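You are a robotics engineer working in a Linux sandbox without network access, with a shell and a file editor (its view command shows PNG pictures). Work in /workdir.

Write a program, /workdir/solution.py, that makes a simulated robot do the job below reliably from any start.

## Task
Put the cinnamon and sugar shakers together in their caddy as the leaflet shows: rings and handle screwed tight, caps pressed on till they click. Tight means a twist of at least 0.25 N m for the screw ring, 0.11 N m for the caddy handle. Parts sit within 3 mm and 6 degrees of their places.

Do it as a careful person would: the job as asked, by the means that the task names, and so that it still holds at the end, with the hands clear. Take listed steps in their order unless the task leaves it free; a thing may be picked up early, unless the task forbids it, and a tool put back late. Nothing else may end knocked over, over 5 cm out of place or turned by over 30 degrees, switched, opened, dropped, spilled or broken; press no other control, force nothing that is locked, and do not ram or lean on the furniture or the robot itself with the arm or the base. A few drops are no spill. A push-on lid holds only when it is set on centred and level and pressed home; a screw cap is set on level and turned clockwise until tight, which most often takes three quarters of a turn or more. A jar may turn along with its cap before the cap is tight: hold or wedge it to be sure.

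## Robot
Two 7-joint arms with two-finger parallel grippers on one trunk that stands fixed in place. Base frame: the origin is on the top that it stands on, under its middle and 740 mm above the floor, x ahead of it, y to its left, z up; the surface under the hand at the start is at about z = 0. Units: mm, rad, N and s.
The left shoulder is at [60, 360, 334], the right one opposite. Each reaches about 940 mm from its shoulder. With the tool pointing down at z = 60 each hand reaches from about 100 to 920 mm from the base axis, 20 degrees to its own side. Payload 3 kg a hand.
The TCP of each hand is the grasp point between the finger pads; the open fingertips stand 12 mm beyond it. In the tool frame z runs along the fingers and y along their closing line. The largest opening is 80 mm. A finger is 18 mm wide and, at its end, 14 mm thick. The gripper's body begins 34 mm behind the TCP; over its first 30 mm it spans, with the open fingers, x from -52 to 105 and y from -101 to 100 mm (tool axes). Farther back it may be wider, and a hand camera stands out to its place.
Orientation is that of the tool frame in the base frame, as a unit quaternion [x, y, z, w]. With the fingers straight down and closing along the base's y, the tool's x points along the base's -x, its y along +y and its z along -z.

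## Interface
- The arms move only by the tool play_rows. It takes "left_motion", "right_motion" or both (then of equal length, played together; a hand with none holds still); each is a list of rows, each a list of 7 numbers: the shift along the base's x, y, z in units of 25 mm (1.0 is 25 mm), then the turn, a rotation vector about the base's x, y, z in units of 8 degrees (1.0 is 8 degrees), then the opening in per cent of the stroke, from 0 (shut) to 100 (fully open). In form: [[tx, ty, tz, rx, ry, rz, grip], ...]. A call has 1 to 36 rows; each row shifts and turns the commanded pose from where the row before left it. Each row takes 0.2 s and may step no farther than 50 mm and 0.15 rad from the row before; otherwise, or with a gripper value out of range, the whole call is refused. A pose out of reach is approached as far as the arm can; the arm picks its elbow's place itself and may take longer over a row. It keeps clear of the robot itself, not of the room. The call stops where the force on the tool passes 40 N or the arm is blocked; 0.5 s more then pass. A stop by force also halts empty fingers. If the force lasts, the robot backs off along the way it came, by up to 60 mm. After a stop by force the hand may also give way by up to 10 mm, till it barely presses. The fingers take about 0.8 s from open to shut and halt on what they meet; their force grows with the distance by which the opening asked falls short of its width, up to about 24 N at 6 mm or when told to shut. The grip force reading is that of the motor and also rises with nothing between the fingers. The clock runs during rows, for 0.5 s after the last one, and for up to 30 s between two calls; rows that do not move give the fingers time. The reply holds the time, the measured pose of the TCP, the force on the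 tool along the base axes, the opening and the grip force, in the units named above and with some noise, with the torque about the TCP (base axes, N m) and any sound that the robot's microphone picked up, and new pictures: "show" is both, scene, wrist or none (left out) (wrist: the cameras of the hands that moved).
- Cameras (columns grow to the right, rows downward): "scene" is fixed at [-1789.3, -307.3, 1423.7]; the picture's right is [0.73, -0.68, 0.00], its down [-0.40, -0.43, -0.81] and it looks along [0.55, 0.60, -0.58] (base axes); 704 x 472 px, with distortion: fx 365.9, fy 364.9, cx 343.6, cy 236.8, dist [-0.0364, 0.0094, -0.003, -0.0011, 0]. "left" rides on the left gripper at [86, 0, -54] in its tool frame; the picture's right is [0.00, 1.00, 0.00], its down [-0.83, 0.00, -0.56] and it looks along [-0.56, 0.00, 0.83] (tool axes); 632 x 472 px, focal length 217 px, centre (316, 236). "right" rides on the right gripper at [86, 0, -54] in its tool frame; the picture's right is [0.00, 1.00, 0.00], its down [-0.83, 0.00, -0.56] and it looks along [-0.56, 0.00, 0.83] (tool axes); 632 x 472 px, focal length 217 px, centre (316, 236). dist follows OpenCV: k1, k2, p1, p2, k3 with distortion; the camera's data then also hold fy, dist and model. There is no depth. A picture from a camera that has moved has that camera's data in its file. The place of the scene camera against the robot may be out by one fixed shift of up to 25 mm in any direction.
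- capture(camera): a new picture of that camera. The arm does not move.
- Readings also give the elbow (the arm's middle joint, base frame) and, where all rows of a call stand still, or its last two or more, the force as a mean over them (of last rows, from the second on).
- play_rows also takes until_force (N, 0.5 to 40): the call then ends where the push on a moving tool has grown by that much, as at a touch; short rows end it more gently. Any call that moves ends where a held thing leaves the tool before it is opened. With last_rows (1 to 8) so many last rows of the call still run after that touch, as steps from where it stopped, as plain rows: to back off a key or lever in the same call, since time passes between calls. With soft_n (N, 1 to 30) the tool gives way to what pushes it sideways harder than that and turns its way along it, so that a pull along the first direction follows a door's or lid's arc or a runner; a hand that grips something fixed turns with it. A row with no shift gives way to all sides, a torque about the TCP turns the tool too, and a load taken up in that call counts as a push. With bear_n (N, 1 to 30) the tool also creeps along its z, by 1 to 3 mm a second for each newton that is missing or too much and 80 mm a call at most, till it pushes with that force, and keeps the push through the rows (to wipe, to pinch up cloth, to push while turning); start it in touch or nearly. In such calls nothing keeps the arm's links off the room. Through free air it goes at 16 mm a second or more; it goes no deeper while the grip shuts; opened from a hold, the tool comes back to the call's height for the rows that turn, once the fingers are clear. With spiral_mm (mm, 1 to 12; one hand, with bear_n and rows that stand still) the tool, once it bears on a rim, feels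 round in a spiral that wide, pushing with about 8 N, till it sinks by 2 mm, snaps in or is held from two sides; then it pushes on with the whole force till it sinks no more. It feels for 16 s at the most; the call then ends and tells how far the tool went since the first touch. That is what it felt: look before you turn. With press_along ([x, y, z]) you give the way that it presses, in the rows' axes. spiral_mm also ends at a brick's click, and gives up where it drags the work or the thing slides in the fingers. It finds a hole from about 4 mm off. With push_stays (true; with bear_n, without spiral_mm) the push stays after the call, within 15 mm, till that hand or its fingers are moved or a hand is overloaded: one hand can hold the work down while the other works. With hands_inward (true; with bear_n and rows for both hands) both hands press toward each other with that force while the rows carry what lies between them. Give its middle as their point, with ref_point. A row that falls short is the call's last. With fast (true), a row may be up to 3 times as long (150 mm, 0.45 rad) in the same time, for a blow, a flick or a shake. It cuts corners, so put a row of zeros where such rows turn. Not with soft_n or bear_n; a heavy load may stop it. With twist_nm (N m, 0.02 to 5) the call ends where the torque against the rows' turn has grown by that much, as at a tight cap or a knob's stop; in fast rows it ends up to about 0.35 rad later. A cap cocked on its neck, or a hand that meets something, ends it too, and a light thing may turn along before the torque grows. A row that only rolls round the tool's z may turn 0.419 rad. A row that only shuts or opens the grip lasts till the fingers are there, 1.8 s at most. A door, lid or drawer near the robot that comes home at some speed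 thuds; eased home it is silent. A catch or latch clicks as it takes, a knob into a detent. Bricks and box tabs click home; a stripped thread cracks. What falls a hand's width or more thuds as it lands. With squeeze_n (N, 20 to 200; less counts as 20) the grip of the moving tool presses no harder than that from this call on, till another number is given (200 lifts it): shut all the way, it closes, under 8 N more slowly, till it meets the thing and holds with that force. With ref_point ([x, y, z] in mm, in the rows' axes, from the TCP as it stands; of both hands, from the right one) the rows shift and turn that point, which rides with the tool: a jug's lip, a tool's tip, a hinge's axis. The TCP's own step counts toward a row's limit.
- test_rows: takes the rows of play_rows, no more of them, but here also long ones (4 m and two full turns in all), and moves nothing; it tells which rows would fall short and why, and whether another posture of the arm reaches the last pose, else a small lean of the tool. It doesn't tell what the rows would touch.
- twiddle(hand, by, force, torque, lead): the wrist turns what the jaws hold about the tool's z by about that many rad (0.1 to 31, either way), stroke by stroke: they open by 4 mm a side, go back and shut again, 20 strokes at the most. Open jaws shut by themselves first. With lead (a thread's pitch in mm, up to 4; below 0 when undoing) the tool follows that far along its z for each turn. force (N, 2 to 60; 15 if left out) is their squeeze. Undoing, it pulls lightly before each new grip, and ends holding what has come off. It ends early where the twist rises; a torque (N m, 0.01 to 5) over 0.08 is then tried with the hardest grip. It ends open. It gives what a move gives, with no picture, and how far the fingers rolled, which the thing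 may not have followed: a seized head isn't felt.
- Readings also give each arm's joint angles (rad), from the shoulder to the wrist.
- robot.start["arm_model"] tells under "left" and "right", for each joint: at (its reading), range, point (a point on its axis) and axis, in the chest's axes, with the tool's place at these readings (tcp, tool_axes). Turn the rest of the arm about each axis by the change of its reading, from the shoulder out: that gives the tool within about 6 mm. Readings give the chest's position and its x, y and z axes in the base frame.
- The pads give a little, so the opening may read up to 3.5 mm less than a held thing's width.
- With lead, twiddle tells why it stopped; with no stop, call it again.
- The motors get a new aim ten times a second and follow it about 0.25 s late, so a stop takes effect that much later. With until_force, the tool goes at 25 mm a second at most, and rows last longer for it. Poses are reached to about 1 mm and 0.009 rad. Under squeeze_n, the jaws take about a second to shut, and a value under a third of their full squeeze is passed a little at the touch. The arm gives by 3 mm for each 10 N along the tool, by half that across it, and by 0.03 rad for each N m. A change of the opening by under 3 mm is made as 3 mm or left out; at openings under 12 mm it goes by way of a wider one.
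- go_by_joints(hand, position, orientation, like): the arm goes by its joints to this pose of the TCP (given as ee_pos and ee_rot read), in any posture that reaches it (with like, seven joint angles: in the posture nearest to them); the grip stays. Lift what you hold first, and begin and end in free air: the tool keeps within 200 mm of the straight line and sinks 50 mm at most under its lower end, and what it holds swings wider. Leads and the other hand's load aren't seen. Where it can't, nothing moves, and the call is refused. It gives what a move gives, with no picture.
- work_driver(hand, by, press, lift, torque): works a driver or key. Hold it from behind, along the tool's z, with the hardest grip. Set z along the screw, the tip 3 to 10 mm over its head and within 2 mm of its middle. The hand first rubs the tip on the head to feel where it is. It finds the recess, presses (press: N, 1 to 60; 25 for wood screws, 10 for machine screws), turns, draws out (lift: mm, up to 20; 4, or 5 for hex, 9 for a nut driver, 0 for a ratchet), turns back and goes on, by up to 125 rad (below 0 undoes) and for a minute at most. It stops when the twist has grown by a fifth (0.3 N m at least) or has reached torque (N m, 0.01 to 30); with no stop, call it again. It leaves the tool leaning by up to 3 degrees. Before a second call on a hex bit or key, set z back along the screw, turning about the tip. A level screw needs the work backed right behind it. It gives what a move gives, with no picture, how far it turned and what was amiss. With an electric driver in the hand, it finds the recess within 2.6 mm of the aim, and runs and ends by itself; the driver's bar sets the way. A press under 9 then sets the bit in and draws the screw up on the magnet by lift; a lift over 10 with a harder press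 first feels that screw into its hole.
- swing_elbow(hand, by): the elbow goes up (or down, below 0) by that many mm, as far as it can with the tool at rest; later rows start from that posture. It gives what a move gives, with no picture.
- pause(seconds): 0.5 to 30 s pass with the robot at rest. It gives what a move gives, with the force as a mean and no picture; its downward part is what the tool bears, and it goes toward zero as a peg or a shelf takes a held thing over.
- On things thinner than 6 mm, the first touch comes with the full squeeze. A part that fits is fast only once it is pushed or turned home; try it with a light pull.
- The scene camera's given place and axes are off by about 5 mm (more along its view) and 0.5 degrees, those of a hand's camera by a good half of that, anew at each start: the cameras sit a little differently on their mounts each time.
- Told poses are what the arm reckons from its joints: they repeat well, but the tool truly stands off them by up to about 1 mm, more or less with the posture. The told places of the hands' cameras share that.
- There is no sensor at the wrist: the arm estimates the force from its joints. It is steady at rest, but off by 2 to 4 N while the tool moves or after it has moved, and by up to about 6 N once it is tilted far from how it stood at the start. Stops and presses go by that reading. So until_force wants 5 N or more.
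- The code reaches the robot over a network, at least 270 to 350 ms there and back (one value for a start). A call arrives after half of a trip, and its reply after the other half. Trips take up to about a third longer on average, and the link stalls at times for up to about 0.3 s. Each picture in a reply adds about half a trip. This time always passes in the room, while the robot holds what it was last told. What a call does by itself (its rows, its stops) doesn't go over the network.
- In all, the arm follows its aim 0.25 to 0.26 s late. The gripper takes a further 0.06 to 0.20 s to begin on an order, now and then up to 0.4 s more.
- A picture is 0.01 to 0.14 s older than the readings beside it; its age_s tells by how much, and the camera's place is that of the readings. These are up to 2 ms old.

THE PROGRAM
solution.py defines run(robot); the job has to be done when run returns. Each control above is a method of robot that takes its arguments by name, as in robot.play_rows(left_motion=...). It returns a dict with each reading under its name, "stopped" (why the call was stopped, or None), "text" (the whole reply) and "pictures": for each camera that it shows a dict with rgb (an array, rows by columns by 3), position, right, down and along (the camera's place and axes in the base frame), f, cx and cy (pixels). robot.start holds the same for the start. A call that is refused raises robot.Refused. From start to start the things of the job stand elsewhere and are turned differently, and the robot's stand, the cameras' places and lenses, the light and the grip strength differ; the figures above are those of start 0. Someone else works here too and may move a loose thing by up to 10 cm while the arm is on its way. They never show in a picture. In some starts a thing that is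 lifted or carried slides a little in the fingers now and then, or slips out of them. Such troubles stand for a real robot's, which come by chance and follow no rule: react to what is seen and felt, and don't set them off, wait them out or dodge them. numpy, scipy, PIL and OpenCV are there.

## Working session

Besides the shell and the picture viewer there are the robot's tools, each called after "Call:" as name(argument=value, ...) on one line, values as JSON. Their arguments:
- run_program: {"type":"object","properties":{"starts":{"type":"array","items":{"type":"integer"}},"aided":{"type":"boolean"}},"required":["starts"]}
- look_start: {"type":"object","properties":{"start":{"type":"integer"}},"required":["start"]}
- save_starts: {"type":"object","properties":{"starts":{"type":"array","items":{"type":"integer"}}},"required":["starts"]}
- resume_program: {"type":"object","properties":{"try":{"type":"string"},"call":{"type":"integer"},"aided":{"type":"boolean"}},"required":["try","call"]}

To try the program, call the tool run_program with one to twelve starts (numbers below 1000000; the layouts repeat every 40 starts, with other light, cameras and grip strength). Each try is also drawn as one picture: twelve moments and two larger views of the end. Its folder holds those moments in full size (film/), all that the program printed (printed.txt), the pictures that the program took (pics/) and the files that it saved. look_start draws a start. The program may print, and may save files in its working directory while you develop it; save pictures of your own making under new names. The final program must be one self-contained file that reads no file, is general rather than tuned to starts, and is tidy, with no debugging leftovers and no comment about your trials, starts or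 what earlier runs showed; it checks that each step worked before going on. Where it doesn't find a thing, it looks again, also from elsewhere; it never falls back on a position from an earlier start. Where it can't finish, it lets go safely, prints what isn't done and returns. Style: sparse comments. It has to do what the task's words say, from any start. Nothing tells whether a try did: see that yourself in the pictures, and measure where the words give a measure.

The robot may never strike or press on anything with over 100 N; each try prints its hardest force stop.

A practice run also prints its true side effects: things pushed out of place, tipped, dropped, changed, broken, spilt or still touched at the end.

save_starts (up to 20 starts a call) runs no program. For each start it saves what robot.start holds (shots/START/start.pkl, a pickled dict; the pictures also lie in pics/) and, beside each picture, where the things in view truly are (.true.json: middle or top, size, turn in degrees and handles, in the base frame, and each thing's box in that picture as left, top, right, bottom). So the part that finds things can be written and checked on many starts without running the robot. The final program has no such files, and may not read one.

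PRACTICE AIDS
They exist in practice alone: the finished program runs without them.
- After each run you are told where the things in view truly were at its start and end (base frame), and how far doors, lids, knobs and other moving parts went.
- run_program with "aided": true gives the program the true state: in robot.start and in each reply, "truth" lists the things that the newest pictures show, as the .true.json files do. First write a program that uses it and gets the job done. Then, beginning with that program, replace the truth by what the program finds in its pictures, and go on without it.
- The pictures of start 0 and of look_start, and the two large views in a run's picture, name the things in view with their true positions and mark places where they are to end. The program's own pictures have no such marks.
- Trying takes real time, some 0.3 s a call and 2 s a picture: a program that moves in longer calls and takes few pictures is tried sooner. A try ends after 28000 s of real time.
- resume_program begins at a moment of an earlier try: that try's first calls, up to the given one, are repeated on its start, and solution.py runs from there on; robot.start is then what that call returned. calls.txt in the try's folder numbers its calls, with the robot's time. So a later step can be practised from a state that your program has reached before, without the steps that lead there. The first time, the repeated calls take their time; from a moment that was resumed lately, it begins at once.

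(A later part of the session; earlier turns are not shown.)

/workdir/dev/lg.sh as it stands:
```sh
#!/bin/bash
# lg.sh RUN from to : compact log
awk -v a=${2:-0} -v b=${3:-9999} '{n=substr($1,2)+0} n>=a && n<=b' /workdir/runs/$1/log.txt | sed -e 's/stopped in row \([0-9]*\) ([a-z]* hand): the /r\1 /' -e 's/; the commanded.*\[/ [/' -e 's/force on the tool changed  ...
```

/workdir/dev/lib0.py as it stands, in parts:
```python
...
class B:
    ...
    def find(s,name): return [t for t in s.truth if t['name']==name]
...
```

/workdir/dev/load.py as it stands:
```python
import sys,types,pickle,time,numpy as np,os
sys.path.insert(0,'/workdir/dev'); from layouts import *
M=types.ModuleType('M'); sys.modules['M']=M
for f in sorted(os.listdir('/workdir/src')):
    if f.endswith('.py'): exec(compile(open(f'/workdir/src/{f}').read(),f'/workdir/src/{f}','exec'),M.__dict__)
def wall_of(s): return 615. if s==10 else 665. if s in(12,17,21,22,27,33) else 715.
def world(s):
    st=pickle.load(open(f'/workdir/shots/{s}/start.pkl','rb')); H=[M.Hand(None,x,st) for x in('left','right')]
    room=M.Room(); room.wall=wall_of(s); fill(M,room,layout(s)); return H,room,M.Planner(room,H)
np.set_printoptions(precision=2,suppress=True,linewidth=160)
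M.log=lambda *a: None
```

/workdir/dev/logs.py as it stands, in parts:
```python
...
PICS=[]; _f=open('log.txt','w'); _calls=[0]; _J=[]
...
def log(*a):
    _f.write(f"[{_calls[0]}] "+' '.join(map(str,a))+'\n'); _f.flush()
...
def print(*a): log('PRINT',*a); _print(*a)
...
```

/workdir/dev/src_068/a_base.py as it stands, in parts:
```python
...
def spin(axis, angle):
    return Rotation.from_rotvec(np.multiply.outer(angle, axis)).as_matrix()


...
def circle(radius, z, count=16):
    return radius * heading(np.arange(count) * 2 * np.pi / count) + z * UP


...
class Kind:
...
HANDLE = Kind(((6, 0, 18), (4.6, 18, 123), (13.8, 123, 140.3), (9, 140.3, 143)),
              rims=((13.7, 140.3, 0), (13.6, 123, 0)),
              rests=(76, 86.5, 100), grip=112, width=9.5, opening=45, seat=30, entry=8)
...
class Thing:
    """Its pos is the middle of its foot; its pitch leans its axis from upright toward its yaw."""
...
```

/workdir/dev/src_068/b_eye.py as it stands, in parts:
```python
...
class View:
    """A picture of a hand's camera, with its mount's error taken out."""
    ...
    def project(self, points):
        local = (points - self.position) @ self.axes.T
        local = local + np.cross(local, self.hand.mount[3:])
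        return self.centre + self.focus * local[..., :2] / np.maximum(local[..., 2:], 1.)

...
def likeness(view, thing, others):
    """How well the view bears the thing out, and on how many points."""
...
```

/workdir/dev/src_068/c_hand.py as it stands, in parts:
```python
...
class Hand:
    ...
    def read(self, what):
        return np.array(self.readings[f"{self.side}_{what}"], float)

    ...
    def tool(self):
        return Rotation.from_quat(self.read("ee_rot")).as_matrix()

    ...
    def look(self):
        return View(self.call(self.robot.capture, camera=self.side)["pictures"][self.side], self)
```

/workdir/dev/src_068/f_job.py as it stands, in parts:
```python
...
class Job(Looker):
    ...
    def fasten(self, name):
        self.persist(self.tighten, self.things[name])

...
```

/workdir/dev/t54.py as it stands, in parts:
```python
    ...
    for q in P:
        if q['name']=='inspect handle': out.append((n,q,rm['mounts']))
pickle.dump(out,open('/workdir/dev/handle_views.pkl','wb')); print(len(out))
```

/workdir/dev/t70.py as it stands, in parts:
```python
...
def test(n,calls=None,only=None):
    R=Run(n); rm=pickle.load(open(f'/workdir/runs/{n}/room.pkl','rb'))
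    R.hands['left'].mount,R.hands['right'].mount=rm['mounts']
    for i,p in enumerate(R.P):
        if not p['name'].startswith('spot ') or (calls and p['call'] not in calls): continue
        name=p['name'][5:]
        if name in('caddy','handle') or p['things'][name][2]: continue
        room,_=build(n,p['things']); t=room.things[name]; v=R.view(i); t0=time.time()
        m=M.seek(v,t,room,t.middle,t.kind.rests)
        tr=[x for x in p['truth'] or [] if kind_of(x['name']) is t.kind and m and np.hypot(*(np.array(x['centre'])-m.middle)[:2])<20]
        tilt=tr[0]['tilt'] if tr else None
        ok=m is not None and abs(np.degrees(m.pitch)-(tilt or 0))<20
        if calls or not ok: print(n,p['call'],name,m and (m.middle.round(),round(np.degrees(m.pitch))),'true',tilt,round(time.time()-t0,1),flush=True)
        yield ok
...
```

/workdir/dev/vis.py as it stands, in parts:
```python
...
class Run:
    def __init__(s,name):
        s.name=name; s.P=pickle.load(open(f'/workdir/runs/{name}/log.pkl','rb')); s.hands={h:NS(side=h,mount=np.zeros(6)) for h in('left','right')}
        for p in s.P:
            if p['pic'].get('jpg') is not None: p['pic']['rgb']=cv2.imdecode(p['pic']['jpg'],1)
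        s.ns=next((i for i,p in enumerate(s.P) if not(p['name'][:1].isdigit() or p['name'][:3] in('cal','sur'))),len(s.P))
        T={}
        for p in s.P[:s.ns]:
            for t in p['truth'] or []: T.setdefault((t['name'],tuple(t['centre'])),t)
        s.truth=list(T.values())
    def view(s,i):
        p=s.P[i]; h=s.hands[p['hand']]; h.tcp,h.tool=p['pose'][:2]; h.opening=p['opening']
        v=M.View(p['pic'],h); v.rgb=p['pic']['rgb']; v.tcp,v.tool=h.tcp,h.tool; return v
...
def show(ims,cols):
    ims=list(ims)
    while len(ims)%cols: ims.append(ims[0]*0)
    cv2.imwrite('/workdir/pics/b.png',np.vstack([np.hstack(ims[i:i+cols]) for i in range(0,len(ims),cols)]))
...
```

View /workdir/pics/b.png

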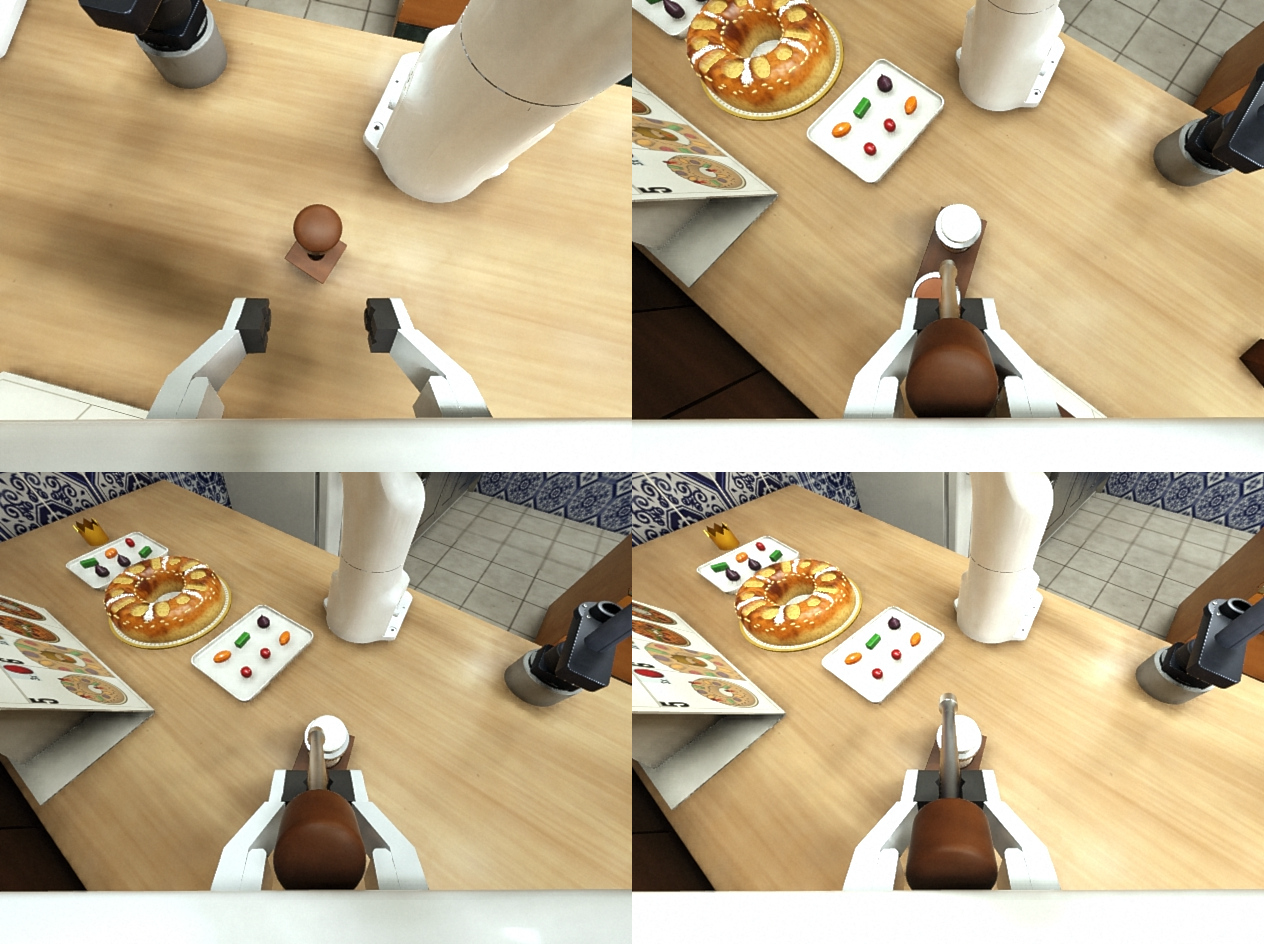

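```bash
cd /workdir/dev && cat > t71.py <<'E'
from vis import *
import re
ims=[]
for d in sorted(glob.glob('/workdir/runs/0[56]*')):
    n=os.path.basename(d)
    if not os.path.exists(d+'/room.pkl') or n<'059': continue
    txt=open(d+'/log.txt').read(); m=re.search(r'DELIVER handle \w+:.* t(-?\d+) ',txt)
    if not m: continue
    ch=re.findall(r'tap \[ *([-\d.]+) +([-\d.]+) *\] (\w)',txt)
    print(n[:3],n[9:],'t'+m[1],len(ch),ch[-1][0] if ch else '',end=' | ')
    if int(m[1])<25 or len(ims)>=12: continue
    R=Run(n); R.hands['left'].mount,R.hands['right'].mount=pickle.load(open(d+'/room.pkl','rb'))['mounts']
    i=next((i for i,p in enumerate(R.P) if p['name']=='inspect handle'),None)
    if i is None: continue
    v=R.view(i); _,foot,axis=R.P[i]['load']
    im=cv2.resize(np.ascontiguousarray(v.rgb[220:430,246:386,::-1]),None,fx=1.5,fy=1.5)
    for k in (0,30,60,123,143):
        u=v.project(v.tcp+v.tool@(foot+k*axis)); cv2.circle(im,tuple(np.int32((u-[246,220])*1.5)),2,(0,255,0) if k else (0,0,255),-1)
    cv2.putText(im,n[9:]+' t'+m[1],(3,14),0,.5,(255,0,0),2); ims.append(im)
show(ims,6)
E
python3 t71.py; cd ..; dev/lg.sh 068_start308 266 460 130 | uniq -c -f1 | head -30
```

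```text
059 219 t30 6 -0.5 | 059 234 t45 6 -1.5 | 059 238 t45 5 0.5 | 059 246 t15 6 -0.5 | 059 247 t0 8 0.5 | 059 249 t0 7 0.5 | 059 250 t45 8 0.5 | 059 252 t0 8 -1.5 | 059 254 t15 6 -0.5 | 059 255 t0 7 0.5 | 059 256 t0 7 0.5 | 063 220 t30 6 -1.5 | 064 258 t15 7 0.5 | 064 261 t45 5 0.5 | 064 262 t30 6 2.5 | 064 263 t0 6 -0.5 | 064 264 t30 5 0.5 | 064 265 t30 8 -1.5 | 064 266 t0 7 0.5 | 064 267 t45 9 0.5 | 064 268 t45 6 -0.5 | 064 270 t0 7 1.5 | 065 271 t0 5 0.5 | 065 272 t0 5 0.5 | 065 273 t30 7 0.5 | 065 275 t15 7 0.5 | 065 309 t0 6 -0.5 | 065 349 t0 6 -0.5 | 066 274 t45 8 1.5 | 066 276 t45 6 -0.5 | 066 277 t0 7 1.5 | 066 278 t45 7 -1.5 | 066 279 t45 13 0.5 | 066 280 t30 5 0.5 | 066 281 t45 9 0.5 | 066 282 t0 7 0.5 | 066 283 t0 6 -0.5 | 066 284 t0 7 0.5 | 066 285 t0 6 -0.5 | 066 286 t0 5 0.5 | 067 287 t0 6 -0.5 | 067 288 t45 10 -9.5 | 067 289 t0 8 -0.5 | 067 290 t45 6 -0.5 | 067 291 t30 6 -1.5 | 067 292 t0 6 -0.5 | 067 293 t0 6 -1.5 | 067 294 t15 7 0.5 | 067 295 t0 9 0.5 | 067 296 t0 7 -1.5 | 067 297 t45 7 0.5 | 067 298 t15 13 -0.8 | 068 299 t30 8 -1.5 | 068 300 t30 6 -1.5 | 068 301 t45 9 -3.5 | 068 302 t30 30 -9. | 068 303 t0 7 0.5 | 068 304 t30 6 -0.5 | 068 305 t30 5 0.5 | 068 306 t0 7 -0.5 | 068 307 t45 56 4.5 | 068 308 t45 8 -0.5 | 068 310 t0 8 -1.5 | 068 311 t0 5 0.5 |       1 [266] pinpoint? second ring [374.09 -48.91 78.5 ]
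      1 [266] pinpoint second ring 0.63 [374.22 -48.99 78.5 ]
      1 [266] TIGHTEN first ring
      1 [266] TAKE_STANCE left:[301. 4. 60.] y-130 t83 
      1 [271] TAKE_STANCE right:[305. 9. 96.] y71 t60 left:[301. 4. 60.] y-130 t83
     13 [272] REFUSED go_by_joints it found no way there; nothing moved
      1 [287] TAKE_STANCE left:[300. 5. 60.] y-138 t76 
      1 [294] TAKE_STANCE right:[305. 9. 96.] y64 t60 left:[300. 5. 60.] y-138 t76
     13 [295] REFUSED go_by_joints it found no way there; nothing moved
      1 [310] TAKE_STANCE left:[301. 4. 60.] y-130 t76 
      1 [317] TAKE_STANCE right:[305. 9. 96.] y71 t60 left:[301. 4. 60.] y-130 t76
     13 [318] REFUSED go_by_joints it found no way there; nothing moved
      1 [330] TAKE_STANCE left:[300. 6. 60.] y-145 t76 
      1 [337] TAKE_STANCE right:[305. 9. 96.] y64 t60 left:[300. 6. 60.] y-145 t76
     13 [338] REFUSED go_by_joints it found no way there; nothing moved
      1 [354] TAKE_STANCE left:[301. 4. 60.] y-130 t83 
      1 [361] TAKE_STANCE right:[305. 9. 96.] y71 t60 left:[301. 4. 60.] y-130 t83
     13 [362] REFUSED go_by_joints it found no way there; nothing moved
      1 [377] TAKE_STANCE left:[300. 5. 60.] y-138 t76 
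      1 [384] TAKE_STANCE right:[305. 9. 96.] y64 t60 left:[300. 5. 60.] y-138 t76
     13 [385] REFUSED go_by_joints it found no way there; nothing moved
      1 [400] TAKE_STANCE left:[301. 4. 60.] y-130 t76 
      1 [407] TAKE_STANCE right:[305. 9. 96.] y71 t60 left:[301. 4. 60.] y-130 t76
     13 [408] REFUSED go_by_joints it found no way there; nothing moved
      1 [420] TAKE_STANCE left:[300. 6. 60.] y-145 t76 
      1 [427] TAKE_STANCE right:[305. 9. 96.] y64 t60 left:[300. 6. 60.] y-145 t76
     13 [428] REFUSED go_by_joints it found no way there; nothing moved
      1 [444] TAKE_STANCE left:[309. 14. 60.] y50 t83 
      1 [451] TAKE_STANCE right:[305. 9. 96.] y214 t45 left:[309. 14. 60.] y50 t83
      1 [460] play_rows right [304.4, 9.2, 96.4] [0.7, 2.1, 1.6] r9 torque grew by the amount asked []
```

View /workdir/pics/b.png

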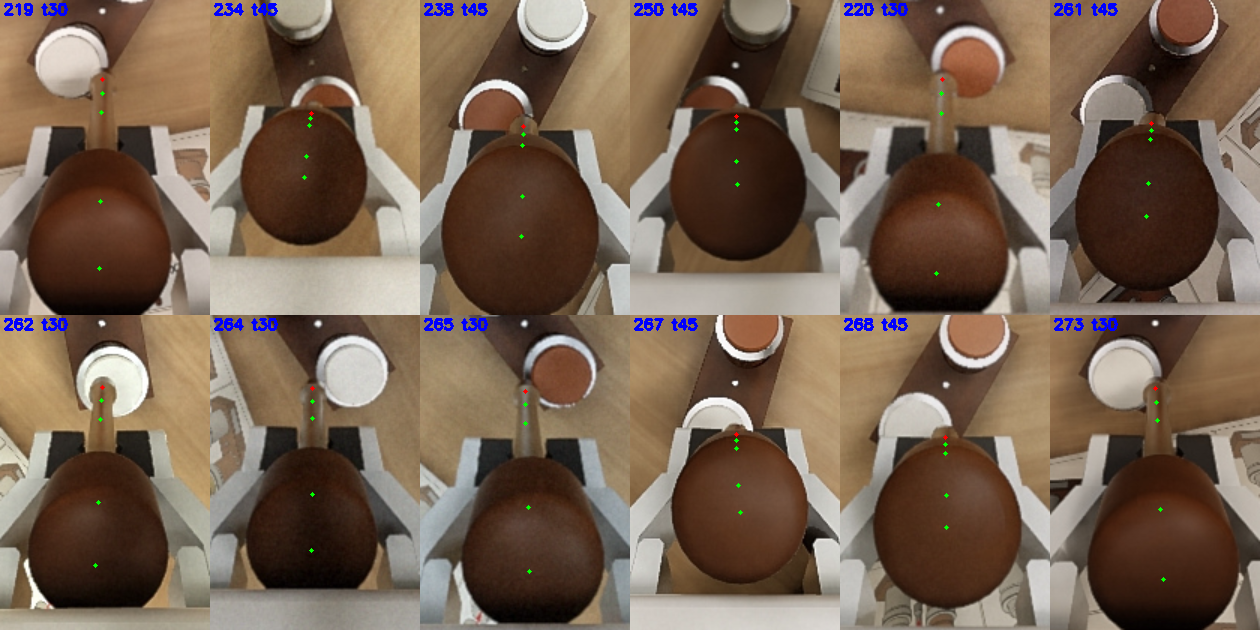

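```bash
cd /workdir/dev && cat > t72.py <<'E'
from vis import *
import re
from dataclasses import replace
D=[]
for d in sorted(glob.glob('/workdir/runs/0[456]*')):
    n=os.path.basename(d)
    if not os.path.exists(d+'/room.pkl') or n<'041': continue
    txt=open(d+'/log.txt').read()
    P=pickle.load(open(d+'/log.pkl','rb')); mounts=pickle.load(open(d+'/room.pkl','rb'))['mounts']
    for p in P:
        if p['name']!='inspect handle' or not p.get('load') or p['pic'].get('jpg') is None: continue
        rest=txt[txt.find(f"[{p['call']}] load handle"):]; rest=rest.split('load handle')[1] if 'load handle' in rest else ''
        ch=re.findall(r'tap \[ *([-\d.]+) +([-\d.]+) *\] (\w)',rest)
        D.append(dict(p,run=n,mount=mounts[p['hand']=='right'],lean=float(ch[-1][0]) if ch else np.nan,taps=len(ch)))
pickle.dump(D,open('handles.pkl','wb')); print(len(D))
E
python3 t72.py
cat > t73.py <<'E'
from vis import *
from dataclasses import replace
D=pickle.load(open('handles.pkl','rb'))
def view(p):
    h=NS(side=p['hand'],mount=p['mount'],tcp=p['pose'][0],tool=p['pose'][1],opening=p['opening'])
    return M.View(dict(p['pic'],rgb=cv2.imdecode(p['pic']['jpg'],1)),h),h
ROD=M.Kind(M.HANDLE.stack,rims=((6,0,0),))
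A=np.arange(-30,30.1,.5)
def curve(p,kind=ROD):
    v,h=view(p); _,foot,axis=p['load']; out=[]
    for a in A:
        T=h.tool@M.spin((0.,1.,0.),np.radians(a)); x,y,z=T@axis
        t=M.Thing('',kind,h.tcp+T@foot,np.arctan2(y,x),np.arctan2(np.hypot(x,y),z))
        s,c=M.likeness(v,t,[]); out.append((s-.3)*c)
    return np.array(out)
if __name__=='__main__':
    for p in D:
        c=curve(p); tilt=np.degrees(np.arctan2(p['load'][2][0],-p['load'][2][2])); b=A[c.argmax()]; m=c.max()-c[abs(A)<=3].max()
        if m>0 or abs(p['lean'])>4 or abs(b+p['lean']/1.95)>2: print(p['run'],p['call'],'t%.0f'%tilt,'taps',p['taps'],'by taps %.1f'%(-p['lean']/1.95),'seen',b,'peak %.1f margin %.1f'%(c.max(),m))
E
python3 t73.py
```

```text
120
045_start174 444 t30 taps 0 by taps nan seen -6.5 peak 2.2 margin 1.3
047_start198 411 t45 taps 0 by taps nan seen 4.5 peak 4.9 margin 4.0
048_start198 15 t45 taps 0 by taps nan seen 6.0 peak 7.9 margin 7.9
053_start209 12 t-0 taps 239 by taps 7.4 seen 1.0 peak 26.6 margin 0.0
055_start207 12 t0 taps 126 by taps -2.3 seen 1.0 peak 15.1 margin 0.0
058_start198 15 t45 taps 111 by taps 1.3 seen 4.5 peak 2.9 margin 2.9
059_start234 402 t45 taps 6 by taps 0.8 seen 5.0 peak 3.6 margin 1.4
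064_start262 440 t30 taps 6 by taps -1.3 seen 1.0 peak 12.8 margin 0.0
064_start264 434 t30 taps 5 by taps -0.3 seen -6.0 peak 6.3 margin 2.4
064_start270 432 t-0 taps 7 by taps -0.8 seen -3.0 peak 23.1 margin 0.0
065_start271 436 t0 taps 5 by taps -0.3 seen -3.0 peak 8.1 margin 0.0
065_start273 485 t30 taps 7 by taps -0.3 seen -30.0 peak -0.0 margin 0.8
066_start274 389 t45 taps 8 by taps -0.8 seen 1.5 peak 2.6 margin 0.0
066_start278 490 t45 taps 7 by taps 0.8 seen 4.5 peak 4.6 margin 3.8
066_start279 418 t45 taps 13 by taps -0.3 seen 5.5 peak 3.6 margin 0.6
067_start288 416 t45 taps 10 by taps 4.9 seen 6.0 peak 2.6 margin 7.0
067_start290 451 t45 taps 6 by taps 0.3 seen 4.0 peak 3.1 margin 0.2
068_start299 481 t-87 taps 8 by taps 0.8 seen 6.5 peak 11.0 margin 3.6
068_start302 444 t-87 taps 30 by taps 4.6 seen -18.5 peak 14.1 margin 4.2
068_start307 435 t45 taps 11 by taps -15.9 seen 17.0 peak 20.7 margin 20.7
068_start307 463 t45 taps 26 by taps -16.4 seen 19.5 peak 17.1 margin 17.1
068_start307 522 t45 taps 12 by taps 5.6 seen 23.0 peak 9.4 margin 9.4
068_start307 582 t86 taps 7 by taps -2.3 seen 6.0 peak 4.3 margin 1.5
068_start311 397 t-0 taps 5 by taps -0.3 seen -19.0 peak 10.5 margin 1.2
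```

```bash
cd /workdir && for d in runs/06[4-8]_*; do c=$(grep -c REFUSED $d/log.txt); [ $c -gt 0 ] && echo -n "$(basename $d):$c "; done; echo; dev/lg.sh 068_start308 458 506 100 | grep -v play_rows | tr '\n' ';'; echo; dev/lg.sh 065_start271 0 999 100 | grep -A40 "TIGHTEN first" | grep "turn\|more\|released" | tr '\n' ';'; echo; for d in runs/06[78]_*; do echo "$(basename $d | cut -c10-) $(grep 'released \[' $d/log.txt | sed 's/.*released //' | tr '\n' ' ')"; done
```

```text
064_start263:1 064_start268:13 065_start273:26 067_start290:7 068_start299:26 068_start308:104 
[460] turn 8.4 [-0.17 -0.05] True;[461] more [0.1 0.16];[462] more [0.33 0.33];[463] more [0.34 0.37];[464] more [0.33 0.37];[465] more [0.35 0.42];[466] more [0.11 0.27];[467] released [0.22 0.27];[470] turn 15.0 [0.04 0. ] False;[471] released [0.02 0.01];[474] turn 15.0 [ 0.04 -0.14] False;[475] released [0.02 0. ];[478] turn 15.0 [ 0.16 -0.03] False;[479] released [ 0. -0.01];[482] turn 3.1 [-0.13 0. ] True;[483] more [0.11 0.33];[484] more [0.15 0.37];[485] more [0.13 0.28];[486] more [0.1 0.16];[487] released [0.21 0.2 ];[490] turn 1.3 [ 0. -0.21] True;[491] more [0.23 0.08];[492] more [0.43 0.27];[493] more [0.43 0.23];[494] more [0.41 0.13];[495] released [0.32 0.34];[498] turn 0.8 [ 0.02 -0.15] True;[499] more [0.27 0.13];[500] more [0.43 0.37];[501] more [0.47 0.4 ];[502] more [0.44 0.36];[503] more [0.39 0.27];[504] released [0.37 0.29];
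[301] turn 15.0 [0.31 0.02] False;[302] released [0. 0.05];[305] turn 15.0 [ 0.07 -0.08] False;[306] released [0.12 0.02];[309] turn 5.0 [-0.06 0.27] True;[310] more [0.19 0.45];[311] more [0.22 0.41];[312] more [-0.03 0.24];[313] released [0.09 0.12];[316] turn 3.1 [-0.01 -0.01] True;[317] more [0.48 0.26];[318] more [0.43 0.39];[319] more [0.39 0.42];[320] more [0.33 0.36];[321] released [0.45 0.5 ];[343] turn 2.6 [0.16 0.15] True;[344] more [0.47 0.51];[345] more [0.63 0.48];[346] released [0.49 0.59];
287 [0.41 0.77] [0.69 0.53] 
288 [0.64 0.62] [0.66 0.49] 
289 [0.6  0.68] [0.46 0.73] 
290 [0.48 0.51] [0.41 0.39] 
291 [0.38 0.4 ] [0.33 0.36] [0.59 0.49] 
292 [0.4 0.6] [0.82 0.75] 
293 [0.48 0.51] [0.38 0.37] [0.33 0.49] 
294 [0.66 0.56] [0.48 0.46] 
295 [0.47 0.55] [0.22 0.29] [0.52 0.47] 
296 [0.8 0.7] [0.36 0.52] 
297 [0.5  0.72] [0.59 0.62] 
298 [0.35 0.57] [0.61 0.55] 
299 [0.77 0.68] [0.01 0.48] [0.64 0.42] 
300 [0.37 0.53] [0.4  0.42] 
301 [0.47 0.54] [0.35 0.42] 
302 [0.51 0.32] [0.52 0.59] [0.5  0.58] 
303 [0.16 0.34] [0.48 0.49] [0.42 0.38] 
304 [0.63 0.29] [0.74 0.48] [0.47 0.42] 
305 [0.43 0.62] [0.46 0.59] 
306 [0.49 0.71] [0.44 0.48] 
307 [0.36 0.51] [0.4  0.51] 
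308 [0.22 0.27] [0.02 0.01] [0.02 0.  ] [ 0.   -0.01] [0.21 0.2 ] [0.32 0.34] [0.37 0.29] [0.54 0.6 ] 
310 [0.44 0.57] [0.24 0.13] [0.08 0.2 ] [0.23 0.13] [ 0.03 -0.03] [0.11 0.1 ] [0.33 0.36] [0.21 0.22] [0.4  0.53] 
311 [0.45 0.5 ] [0.66 0.59] 
```

```bash
cd /workdir/dev && cat > t74.py <<'E'
import pickle,glob,os,numpy as np,re
for d in sorted(glob.glob('/workdir/runs/0[456]*')):
    n=os.path.basename(d)
    if not os.path.exists(d+'/room.pkl') or not '045'<=n<'065': continue
    txt=open(d+'/log.txt').read()
    if 'TIGHTEN second' not in txt or 'BRING gold' not in txt: continue
    P=pickle.load(open(d+'/log.pkl','rb')); at=lambda s:int(re.search(r'\[(\d+)\] '+s,txt)[1])
    out=[]
    for jar,ring in(('cinnamon shaker','first'),('sugar shaker','second')):
        rel=[]
        for p in P:
            T=p['truth'] or []; j=[t for t in T if t['name']==jar]
            r=[t for t in T if t['name']=='screw ring' and j and np.hypot(*(np.subtract(t['centre'],j[0]['centre']))[:2])<4 and 80<t['centre'][2]<93]
            if r: rel.append((p['call'],r[0]['yaw']-j[0]['yaw'],r[0]['foot_top_z'][0]))
        a=[x for x in rel if x[0]<=at('RUN_DOWN '+ring)+9 and x[2]>82]; b=[x for x in rel if x[0]<=at('TIGHTEN first') and x[2]<81]; c=[x for x in rel if x[0]>at('TIGHTEN second')+10]
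        out.append('%s>%s'%(int((a[-1][1]-b[-1][1])%360) if a and b else '?',int((a[-1][1]-c[-1][1])%360) if a and c else '?'))
    print(n[9:],*out,end=' | ')
E
python3 t74.py
```

```text
166 183>185 183>185 | 170 181>184 161>163 | 172 168>180 157>158 | 174 183>184 181>184 | 175 182>185 181>189 | 176 183>184 146>184 | 177 182>185 183>185 | 183 168>184 182>188 | 184 182>183 183>185 | 185 182>185 179>185 | 186 183>184 183>186 | 187 163>165 181>185 | 188 183>185 182>188 | 189 182>183 182>185 | 190 183>186 184>184 | 191 182>184 183>184 | 192 182>184 182>184 | 193 181>184 183>186 | 166 182>184 184>185 | 181 183>184 181>184 | 182 184>189 182>185 | 191 183>185 183>185 | 194 183>184 183>185 | 195 182>183 181>185 | 196 181>185 182>184 | 197 182>185 182>185 | 198 185>189 184>185 | 199 183>184 181>183 | 200 182>184 182>185 | 201 182>185 180>183 | 202 182>186 182>185 | 203 182>183 166>185 | 204 183>184 154>156 | 205 162>163 141>184 | 207 180>182 182>184 | 208 183>189 182>185 | 209 182>184 182>184 | 211 181>183 183>185 | 213 180>184 182>184 | 218 183>184 182>186 | 219 182>183 182>183 | 220 182>185 145>184 | 234 182>185 183>185 | 238 182>183 183>184 | 246 181>183 183>184 | 247 180>184 181>184 | 249 158>160 169>184 | 250 182>185 181>185 | 252 181>186 160>161 | 254 183>184 183>186 | 255 182>184 183>186 | 256 182>184 162>185 | 258 181>183 146>184 | 261 182>185 184>186 | 262 181>184 183>185 | 263 182>183 183>184 | 264 181>185 181>184 | 265 184>185 182>184 | 266 183>185 183>183 | 267 182>186 182>185 | 268 183>183 183>184 | 270 183>185 181>184 | 
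```

```bash
cd /workdir; f(){ dev/lg.sh $1 0 999 100 | awk "/$2/{p=1} /$3/{p=0} p" | grep -v "play_rows\|pinpoint?" | tr '\n' ';'; echo; echo; }; f 059_start249 "DELIVER first ring" "BRING second"; f 059_start249 "TIGHTEN first" "TIGHTEN second"; f 059_start252 "DELIVER second ring" "TIGHTEN first"; f 059_start252 "TIGHTEN second" "BRING brown"; cat res.sh dev/resume.py dev/b7.py
```

```text
[160] DELIVER first ring left:[265. -31. 98.] y-77 t0 first ring ;[163] load first ring 0.66 [ 0.56 -0.11];[163] pinpoint gold sieve 0.62 [264.92 -29.42 84. ];[163] true first ring [274. -73. 137.] err [ 0.2 1.2 -0.3] tilt 0 dyaw 0;[166] touch [-0.05 -0.32 13. ];[167] touch [ 0.25 -0.32 12.6 ];[168] SPIRAL ["left joints allow a turn about the tool's z of: [4.189, -2.443]", 'the left tool went;[168] felt [-0.45 -0.42 0.9 ];[171] pinpoint first ring 0.65 [265.63 -26.32 83. ];[171] true first ring [266. -28. 83.] err [-0.4 1.7 0. ] tilt 0 dyaw 0;[171] RUN_DOWN first ring;[171] TAKE_STANCE left:[266. -26. 95.] y-77 t0 ;[176] pinpoint first ring 0.67 [265.84 -26.6 83. ];[176] true first ring [266. -28. 83.] err [-0.2 1.4 0. ] tilt 0 dyaw 0;[181] stroke 120.0 [0.31 0.07 0.18];[185] stroke 120.0 [0.08 0.23 0.06];[189] stroke 120.0 [0.42 0.12 0.02];[193] stroke 120.0 [0.21 0.25 0.03];[197] stroke 120.0 [0.2 0.01 0.08];[201] stroke 120.0 [0.36 0.11 0.07];[205] pinpoint first ring 0.55 [265.58 -26.56 78.5 ];[205] true first ring [265. -27. 79.] err [ 0.6 0.4 -0.5] tilt 0 dyaw 0;

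[268] TIGHTEN first ring;[268] TAKE_STANCE right:[269. -31. 60.] y-54 t83 ;[273] TAKE_STANCE left:[266. -27. 96.] y-204 t45 right:[269. -31. 60.] y-54 t83;[282] turn 1.4 [-0.18 -0.09] True;[283] more [0.14 0.31];[284] more [0.36 0.45];[285] more [0.47 0.59];[286] released [0.57 0.59];

[277] DELIVER second ring right:[ 321. -197. 100.] y22 t45 second ring ;[279] PRINT Trying again with the second ring: it slipped out of the fingers;[279] RECOVER;[281] OVERLOOK [ 335.26 -303.61 7.5 ];[281] TAKE_STANCE left:[ 335. -304. 205.] y-262 t0 ;[288] FOLLOW second ring [ 335.26 -303.61 7.5 ] ;[288] found [ 331.42 -326.37 0. ] 0.85;[288] seek [ 331.42 -326.37 7.5 ] [0. 0.] 0.9 121;[288] seek [ 331.35 -326.1 7.5 ] [ -0. 180.] 0.53 122;[288] seek [ 472.28 -331.49 27.8 ] [16. 90.] 0.33 42;[288] seek [ 472.55 -328.46 27.8 ] [196. 90.] 0.38 19;[288] seek [ 465.55 -281.39 27.8 ] [10. 90.] 0.4 35;[288] seek [ 465.46 -287.04 27.8 ] [186. 90.] 0.34 25;[288] seek [ 481.63 -342.67 27.8 ] [78. 90.] 0.32 48;[288] seek [ 481.48 -342.88 27.8 ] [260. 90.] 0.35 28;[288] seek [ 331.35 -326.08 7.5 ] [ -0. 180.] 0.53 122;[288] seek [ 331.35 -326.08 7.5 ] [180. 180.] 0.53 122;[288] seek [ 430.99 -190.41 7.5 ] [ -0. 180.] 0.13 115;[288] seek [ 430.99 -190.41 7.5 ] [180. 180.] 0.13 115;[288] seek [ 285.91 -357.38 7.5 ] [ 0. 180.] 0.11 122;[288] seek [ 285.91 -357.38 7.5 ] [180. 180.] 0.11 122;[288] TAKE_STANCE left:[ 331. -326. 16.] y-23 t15 ;[293] GRASP second ring left:[ 331. -326. 16.] y-23 t15;[294] FOLLOW second ring ;[294] found [ 331.26 -325.64 0. ] 0.76;[294] seek [ 331.26 -325.64 7.5 ] [0. 0.] 0.78 119;[294] seek [ 331.27 -325.77 7.5 ] [ 0. 180.] 0.45 120;[294] seek [ 473.26 -229.16 27.8 ] [272. 90.] 0.55 10;[294] seek [ 473.35 -228.96 27.8 ] [450. 90.] 0.55 10;[294] seek [ 474.44 -329.24 27.8 ]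 [151. 90.] 0.33 26;[294] seek [ 474.35 -329.31 27.8 ] [331. 90.] 0.31 31;[294] seek [ 470.3 -332.35 27.8 ] [16. 90.] 0.27 34;[294] seek [ 471.97 -334.13 27.8 ] [202. 90.] 0.24 21;[294] seek [ 331.29 -325.79 7.5 ] [ -0. 180.] 0.45 120;[294] seek [ 331.29 -325.79 7.5 ] [180. 180.] 0.45 120;[294] seek [ 472.64 -326.07 7.5 ] [ 0. 180.] 0.23 51;[294] seek [ 472.64 -326.07 7.5 ] [180. 180.] 0.23 51;[294] seek [ 469.04 -229.26 7.5 ] [ 0. 180.] 0.2 33;[294] seek [ 469.04 -229.26 7.5 ] [180. 180.] 0.2 33;[294] pinpoint second ring 0.76 [ 331.25 -325.62 0. ];[294] true second ring [ 332. -326. 0.] err [-0.7 0.4 0. ] tilt 0 dyaw 0;[297] DELIVER second ring left:[ 317. -198. 99.] y10 t15 second ring ;[300] load second ring 0.68 [ 1.03 -0.56];[300] pinpoint silver sieve 0.74 [ 316.43 -198.22 84. ];[300] true second ring [ 357. -192. 137.] err [-0.9 0.2 -0.3] tilt 0 dyaw 0;[303] touch [ 0.12 -0.65 13.1 ];[304] touch [ 0.32 -0.35 13.1 ];[305] SPIRAL ["left joints allow a turn about the tool's z of: [5.411, -1.222]", 'the left tool went;[305] felt [-2.68 -3.35 0.6 ];[308] pinpoint second ring 0.77 [ 317.99 -201.57 83. ];[308] true second ring [ 319. -202. 83.] err [-1. 0.4 0. ] tilt 0 dyaw 0;[308] RUN_DOWN second ring;[308] TAKE_STANCE left:[ 318. -202. 95.] y-65 t0 ;[313] pinpoint second ring 0.7 [ 318.33 -201.72 83. ];[313] true second ring [ 319. -202. 83.] err [-0.7 0.3 0. ] tilt 0 dyaw 0;[318] stroke 120.0 [0.07 0.17 0.02];[322] stroke 120.0 [ 0.05 0.08 -0.08];[326] stroke 120.0 [-0.02 0.12 0.03];[330] stroke 120.0 [-0.11 0.08 -0.04];[334] stroke 120.0 [-0.11 0.28 0.01];[338] stroke 120.0 [ 0.04 0.29 -0.06];[342] pinpoint second ring 0.66 [ 318.48 -201.49 78.5 ];[342] true second ring [ 319. -201. 79.] err [-0.5 -0.5 -0.5] tilt 0 dyaw 0;

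[370] TIGHTEN second ring;[370] TAKE_STANCE right:[ 321. -207. 60.] y-66 t83 ;[375] TAKE_STANCE left:[ 318. -201. 96.] y-65 t-27 right:[ 321. -207. 60.] y-66 t83;[384] turn 2.1 [-0.06 -0.08] True;[385] more [0.27 0.25];[386] more [0.54 0.48];[387] released [0.48 0.47];

#!/bin/bash
# res.sh RUN CALL body.py
cd /workdir; (cat src/*.py dev/logs.py; echo "RUN,CALL='$1',$2"; cat $3 dev/resume.py) > solution.py; python3 -m py_compile solution.py

def _restore(job,run,call):
    import os,re
    P=pickle.load(open(f'/workdir/runs/{run}/log.pkl','rb')); p=[p for p in P if p['call']<=call+1][-1]
    K={n:k for k,ns in NAMES.items() for n in ns}; K['handle']=HANDLE
    for n,v in p['things'].items(): job.things[n]=Thing(n,K[n],v[0].copy(),v[1],v[3] if len(v)>3 else 0.)
    for n,v in p['things'].items(): job.things[n].on=job.things.get(v[2])
    if os.path.exists(f'/workdir/runs/{run}/room.pkl'):
        R=pickle.load(open(f'/workdir/runs/{run}/room.pkl','rb')); job.room.wall=R.get('wall',658.); job.room.leaflets,job.room.sheets,job.room.clutter=R['leaflets'],R['sheets'],R['clutter'] if R['clutter'].min()<0 else R['clutter']-2*cv2.distanceTransform(np.uint8(R['clutter']==0),cv2.DIST_L2,5)
        for h,m in zip(job.hands,R['mounts']): h.mount=m
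    else:
        l=next(l for l in open(f'/workdir/runs/{run}/log.txt') if 'mounts' in l); a,b=l.split('mounts')[1].split('leaflets')
        for h,m in zip(job.hands,eval(a,{'array':np.array})): h.mount=m/[1,1,1,57,57,57]
        for x,y,yaw in eval(b): job.room.add_leaflet(np.array([x,y,0])-137*heading(yaw),yaw)
    for h in job.hands: h.grip=h.opening
_init2=Job.__init__
def _i2(self,r):
    if 'arm_model' not in r.start:
        s=pickle.load(open(f'/workdir/shots/{int(RUN.split("start")[1])%40}/start.pkl','rb')); r.start=dict(s,**r.start)
    _init2(self,r); _restore(self,RUN,CALL)
Job.__init__=_i2
Job.assemble=_body
def _body(self):
    things=self.things; caddy=things['caddy']
    self.bring(things["handle"], self.seat(things["handle"], caddy))
    self.persist(self.screw_handle, things["handle"])
```

```bash
cd /workdir/dev && cat > t75.py <<'E'
import pickle,glob,os,numpy as np,re
rows=[]
for d in sorted(glob.glob('/workdir/runs/0[456]*')):
    n=os.path.basename(d)
    if not os.path.exists(d+'/room.pkl') or not '045'<=n<'065': continue
    txt=open(d+'/log.txt').read()
    if 'TIGHTEN second' not in txt or 'BRING gold' not in txt: continue
    P=pickle.load(open(d+'/log.pkl','rb')); at=lambda s:int(re.search(r'\[(\d+)\] '+s,txt)[1])
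    for jar,ring,sv in(('cinnamon shaker','first','gold sieve'),('sugar shaker','second','silver sieve')):
        rel=[];S=[]
        for p in P:
            T=p['truth'] or []; j=[t for t in T if t['name']==jar]
            r=[t for t in T if t['name']=='screw ring' and j and np.hypot(*(np.subtract(t['centre'],j[0]['centre']))[:2])<4 and 80<t['centre'][2]<93]
            if r: rel.append((p['call'],r[0]['yaw']-j[0]['yaw'],r[0]['foot_top_z'][0]))
            s=[t for t in T if t['name']==sv and j and 92<t['centre'][2]<98]
            if s: S.append(int(s[0]['yaw']-j[0]['yaw'])%360)
        a=[x for x in rel if x[0]<=at('RUN_DOWN '+ring)+9 and x[2]>82]; b=[x for x in rel if x[0]<=at('TIGHTEN first') and x[2]<81]; c=[x for x in rel if x[0]>at('TIGHTEN second')+10]
        seg=txt.split('RUN_DOWN '+ring)[0].split('DELIVER '+ring)[-1]
        st=re.findall(r'stroke ([\d.]+)',txt.split('RUN_DOWN '+ring)[1].split('BRING')[0].split('TIGHTEN')[0])
        rows.append((int((a[-1][1]-b[-1][1])%360),int((a[-1][1]-c[-1][1])%360),n[9:],ring,'spiral' if 'SPIRAL' in seg else '-',st[0],'rel',int(b[-1][1]%360),'sieve',S[0],S[-1]))
for r in sorted(rows):
    if r[0]<179 or r[4]!='-': print(*r)
print(sum(abs((r[-1]-r[-2]+180)%360-180)>3 for r in rows if r[0]>=179),'of the normal ones had the sieve turn')
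E
python3 t75.py; sed -i 's/^Job.assemble=_body/Job.steps=lambda self: {"body": lambda: _body(self)}/' resume.py
cat > b16.py <<'E'
def _rel(self,hand,jar):
    hand.look(); T=PICS[-1]['truth']; j=[t for t in T if t['name']==jar]
    log('REL',[(t['name'],t['yaw'],t['tilt'],t['foot_top_z']) for t in T if j and np.hypot(*np.subtract(t['centre'],j[0]['centre'])[:2])<5])
def _body(self):
    tw=Job.twist
    def twist(self,ring,holder,turner,run):
        for _ in range(7):
            r=tw(self,ring,holder,turner,run); _rel(self,turner,ring.on.on.name)
        return r
    Job.twist=twist
    self.fasten('first ring')
E
cd ..; ./res.sh 059_start249 268 dev/b16.py
```

```text
141 184 205 second spiral 90.0 rel 172 sieve 316 316
145 184 220 second - 90.0 rel 131 sieve 245 244
146 184 176 second - 90.0 rel 316 sieve 16 16
146 184 258 second - 90.0 rel 299 sieve 109 109
154 156 204 second spiral 120.0 rel 219 sieve 199 198
157 158 172 second spiral 120.0 rel 106 sieve 104 105
158 160 249 first spiral 120.0 rel 260 sieve 282 286
160 161 252 second spiral 120.0 rel 168 sieve 105 105
161 163 170 second spiral 90.0 rel 99 sieve 296 297
162 163 205 first spiral 180.0 rel 331 sieve 9 1
162 185 256 second - 90.0 rel 352 sieve 36 34
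163 165 187 first spiral 180.0 rel 122 sieve 8 6
166 185 203 second - 90.0 rel 241 sieve 294 298
168 180 172 first - 120.0 rel 201 sieve 0 359
168 184 183 first - 120.0 rel 309 sieve 32 32
169 184 249 second - 90.0 rel 287 sieve 12 12
179 185 185 second spiral 90.0 rel 291 sieve 42 47
181 183 211 first spiral 120.0 rel 133 sieve 252 252
181 185 187 second spiral 90.0 rel 77 sieve 173 173
182 183 203 first spiral 120.0 rel 79 sieve 341 344
182 184 209 second spiral 90.0 rel 274 sieve 11 12
182 184 265 second spiral 120.0 rel 73 sieve 62 63
182 185 185 first spiral 120.0 rel 280 sieve 54 54
183 184 176 first spiral 180.0 rel 12 sieve 119 119
183 184 218 first spiral 120.0 rel 61 sieve 57 57
183 184 268 second spiral 90.0 rel 111 sieve 259 258
183 185 191 second spiral 120.0 rel 332 sieve 161 159
183 186 255 second spiral 120.0 rel 189 sieve 175 177
5 of the normal ones had the sieve turn
```

Call:
resume_program(try="059_start249", call=268, aided=true)

```text
start 249: the program ran to its end; ended at 680 s after 69 calls; force stops 0; side effects: none; picture: runs/069_start249/film.png
truly, at the start (base frame, mm): shaker caddy middle [213.0, -22.0, 19.0], turned 16.0 degrees; gold sieve middle [59.0, 210.0, 12.0], turned 153.0 degrees; sugar shaker middle [373.0, 171.0, 41.0], turned -81.0 degrees; silver sieve middle [224.0, -218.0, 12.0], turned 157.0 degrees; screw ring middle [328.0, -167.0, 7.0], turned -62.0 degrees; brown cap middle [355.0, -68.0, 8.0], turned -160.0 degrees; screw ring middle [401.0, 369.0, 7.0], turned 63.0 degrees; caddy handle middle [379.0, 255.0, 77.0], turned 92.0 degrees; leaflet middle [578.0, 101.0, 133.0], turned -91.0 degrees; handle holder middle [379.0, 255.0, 15.0], turned -88.0 degrees
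truly, at the end (base frame, mm): shaker caddy middle [299.0, 1.0, 19.0], turned 41.0 degrees; cinnamon shaker middle [267.0, -27.0, 49.0], turned 31.0 degrees; gold sieve middle [266.0, -27.0, 95.0], turned -44.0 degrees; sugar shaker middle [332.0, 30.0, 49.0], turned 83.0 degrees; silver sieve middle [332.0, 30.0, 96.0], turned 95.0 degrees; screw ring middle [267.0, -27.0, 86.0], turned -72.0 degrees; brown cap middle [355.0, -68.0, 8.0], turned -160.0 degrees; screw ring middle [332.0, 30.0, 86.0], turned 10.0 degrees; caddy handle middle [379.0, 255.0, 77.0], turned 92.0 degrees; leaflet middle [623.0, -780.0, 133.0], turned -90.0 degrees
The shakers stand assembled in their caddy.
```

```bash
cd /workdir; d=$(ls -d runs/069*); grep "REL\|released\| turn \|heard" $d/log.txt | cut -c1-170
```

```text
[14] turn 1.8 [-0.1  -0.16] True
[17] released [0.52 0.62]
[18] REL [('cinnamon shaker', 37.0, 0, [8.0, 90.0]), ('gold sieve', -37.0, 0, [84.0, 107.0]), ('screw ring', -65.0, 0, [79.0, 94.0])]
[21] turn 0.8 [-0.08 -0.01] True
[24] released [0.74 0.73]
[25] REL [('cinnamon shaker', 36.0, 0, [8.0, 90.0]), ('gold sieve', -38.0, 0, [84.0, 107.0]), ('screw ring', -66.0, 0, [79.0, 94.0])]
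[28] turn 1.0 [0.2  0.11] True
[31] released [0.59 0.5 ]
[32] REL [('cinnamon shaker', 35.0, 0, [8.0, 90.0]), ('gold sieve', -39.0, 0, [84.0, 107.0]), ('screw ring', -67.0, 0, [79.0, 94.0])]
[35] turn 0.9 [0.05 0.  ] True
[38] released [0.55 0.52]
[39] REL [('cinnamon shaker', 34.0, 0, [8.0, 90.0]), ('gold sieve', -40.0, 0, [84.0, 107.0]), ('screw ring', -69.0, 0, [79.0, 94.0])]
[42] turn 1.0 [-0.08  0.03] True
[45] released [0.61 0.52]
[46] REL [('cinnamon shaker', 33.0, 0, [8.0, 90.0]), ('gold sieve', -42.0, 0, [84.0, 107.0]), ('screw ring', -70.0, 0, [79.0, 94.0])]
[49] turn 0.9 [ 0.   -0.05] True
[52] released [0.48 0.5 ]
[53] REL [('cinnamon shaker', 32.0, 0, [8.0, 90.0]), ('gold sieve', -43.0, 0, [84.0, 107.0]), ('screw ring', -71.0, 0, [79.0, 93.0])]
[56] turn 1.3 [0.24 0.33] True
[59] released [0.57 0.53]
[60] REL [('cinnamon shaker', 31.0, 0, [8.0, 90.0]), ('gold sieve', -44.0, 0, [84.0, 107.0]), ('screw ring', -72.0, 0, [79.0, 93.0])]
```

```bash
cd /workdir/dev && sed -e "s/r\[0\]\['foot_top_z'\]\[0\]))/r[0]['foot_top_z'][0],tuple(r[0]['foot_top_z'])))/" -e "s/^        rows.append.*/        rows.append((int((a[-1][1]-c[-1][1])%360)<175,[x[3] for x in c],[x[3] for x in b if x[0]>at('RUN_DOWN '+ring)+9],int((a[-1][1]-b[-1][1])%360)<175,[x[3] for x in a]))/" -e '/^for r in sorted/,$d' t75.py > t76.py && cat >> t76.py <<'E'
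from collections import Counter
print('end, ~184   ',Counter(z for r in rows if not r[0] for z in r[1]))
print('end, ~160   ',Counter(z for r in rows if r[0] for z in r[1]))
print('still loose ',Counter(z for r in rows if not r[0] and r[3] for z in r[2]))
print('run down 182',Counter(z for r in rows if not r[3] for z in r[2]))
print('run down 160',Counter(z for r in rows if r[0] for z in r[2]))
E
python3 t76.py
```

```text
end, ~184    Counter({(79.0, 93.0): 1799, (79.0, 94.0): 15})
end, ~160    Counter({(79.0, 93.0): 91})
still loose  Counter({(79.0, 94.0): 19})
run down 182 Counter({(79.0, 93.0): 355, (79.0, 94.0): 47})
run down 160 Counter({(79.0, 93.0): 22})
```

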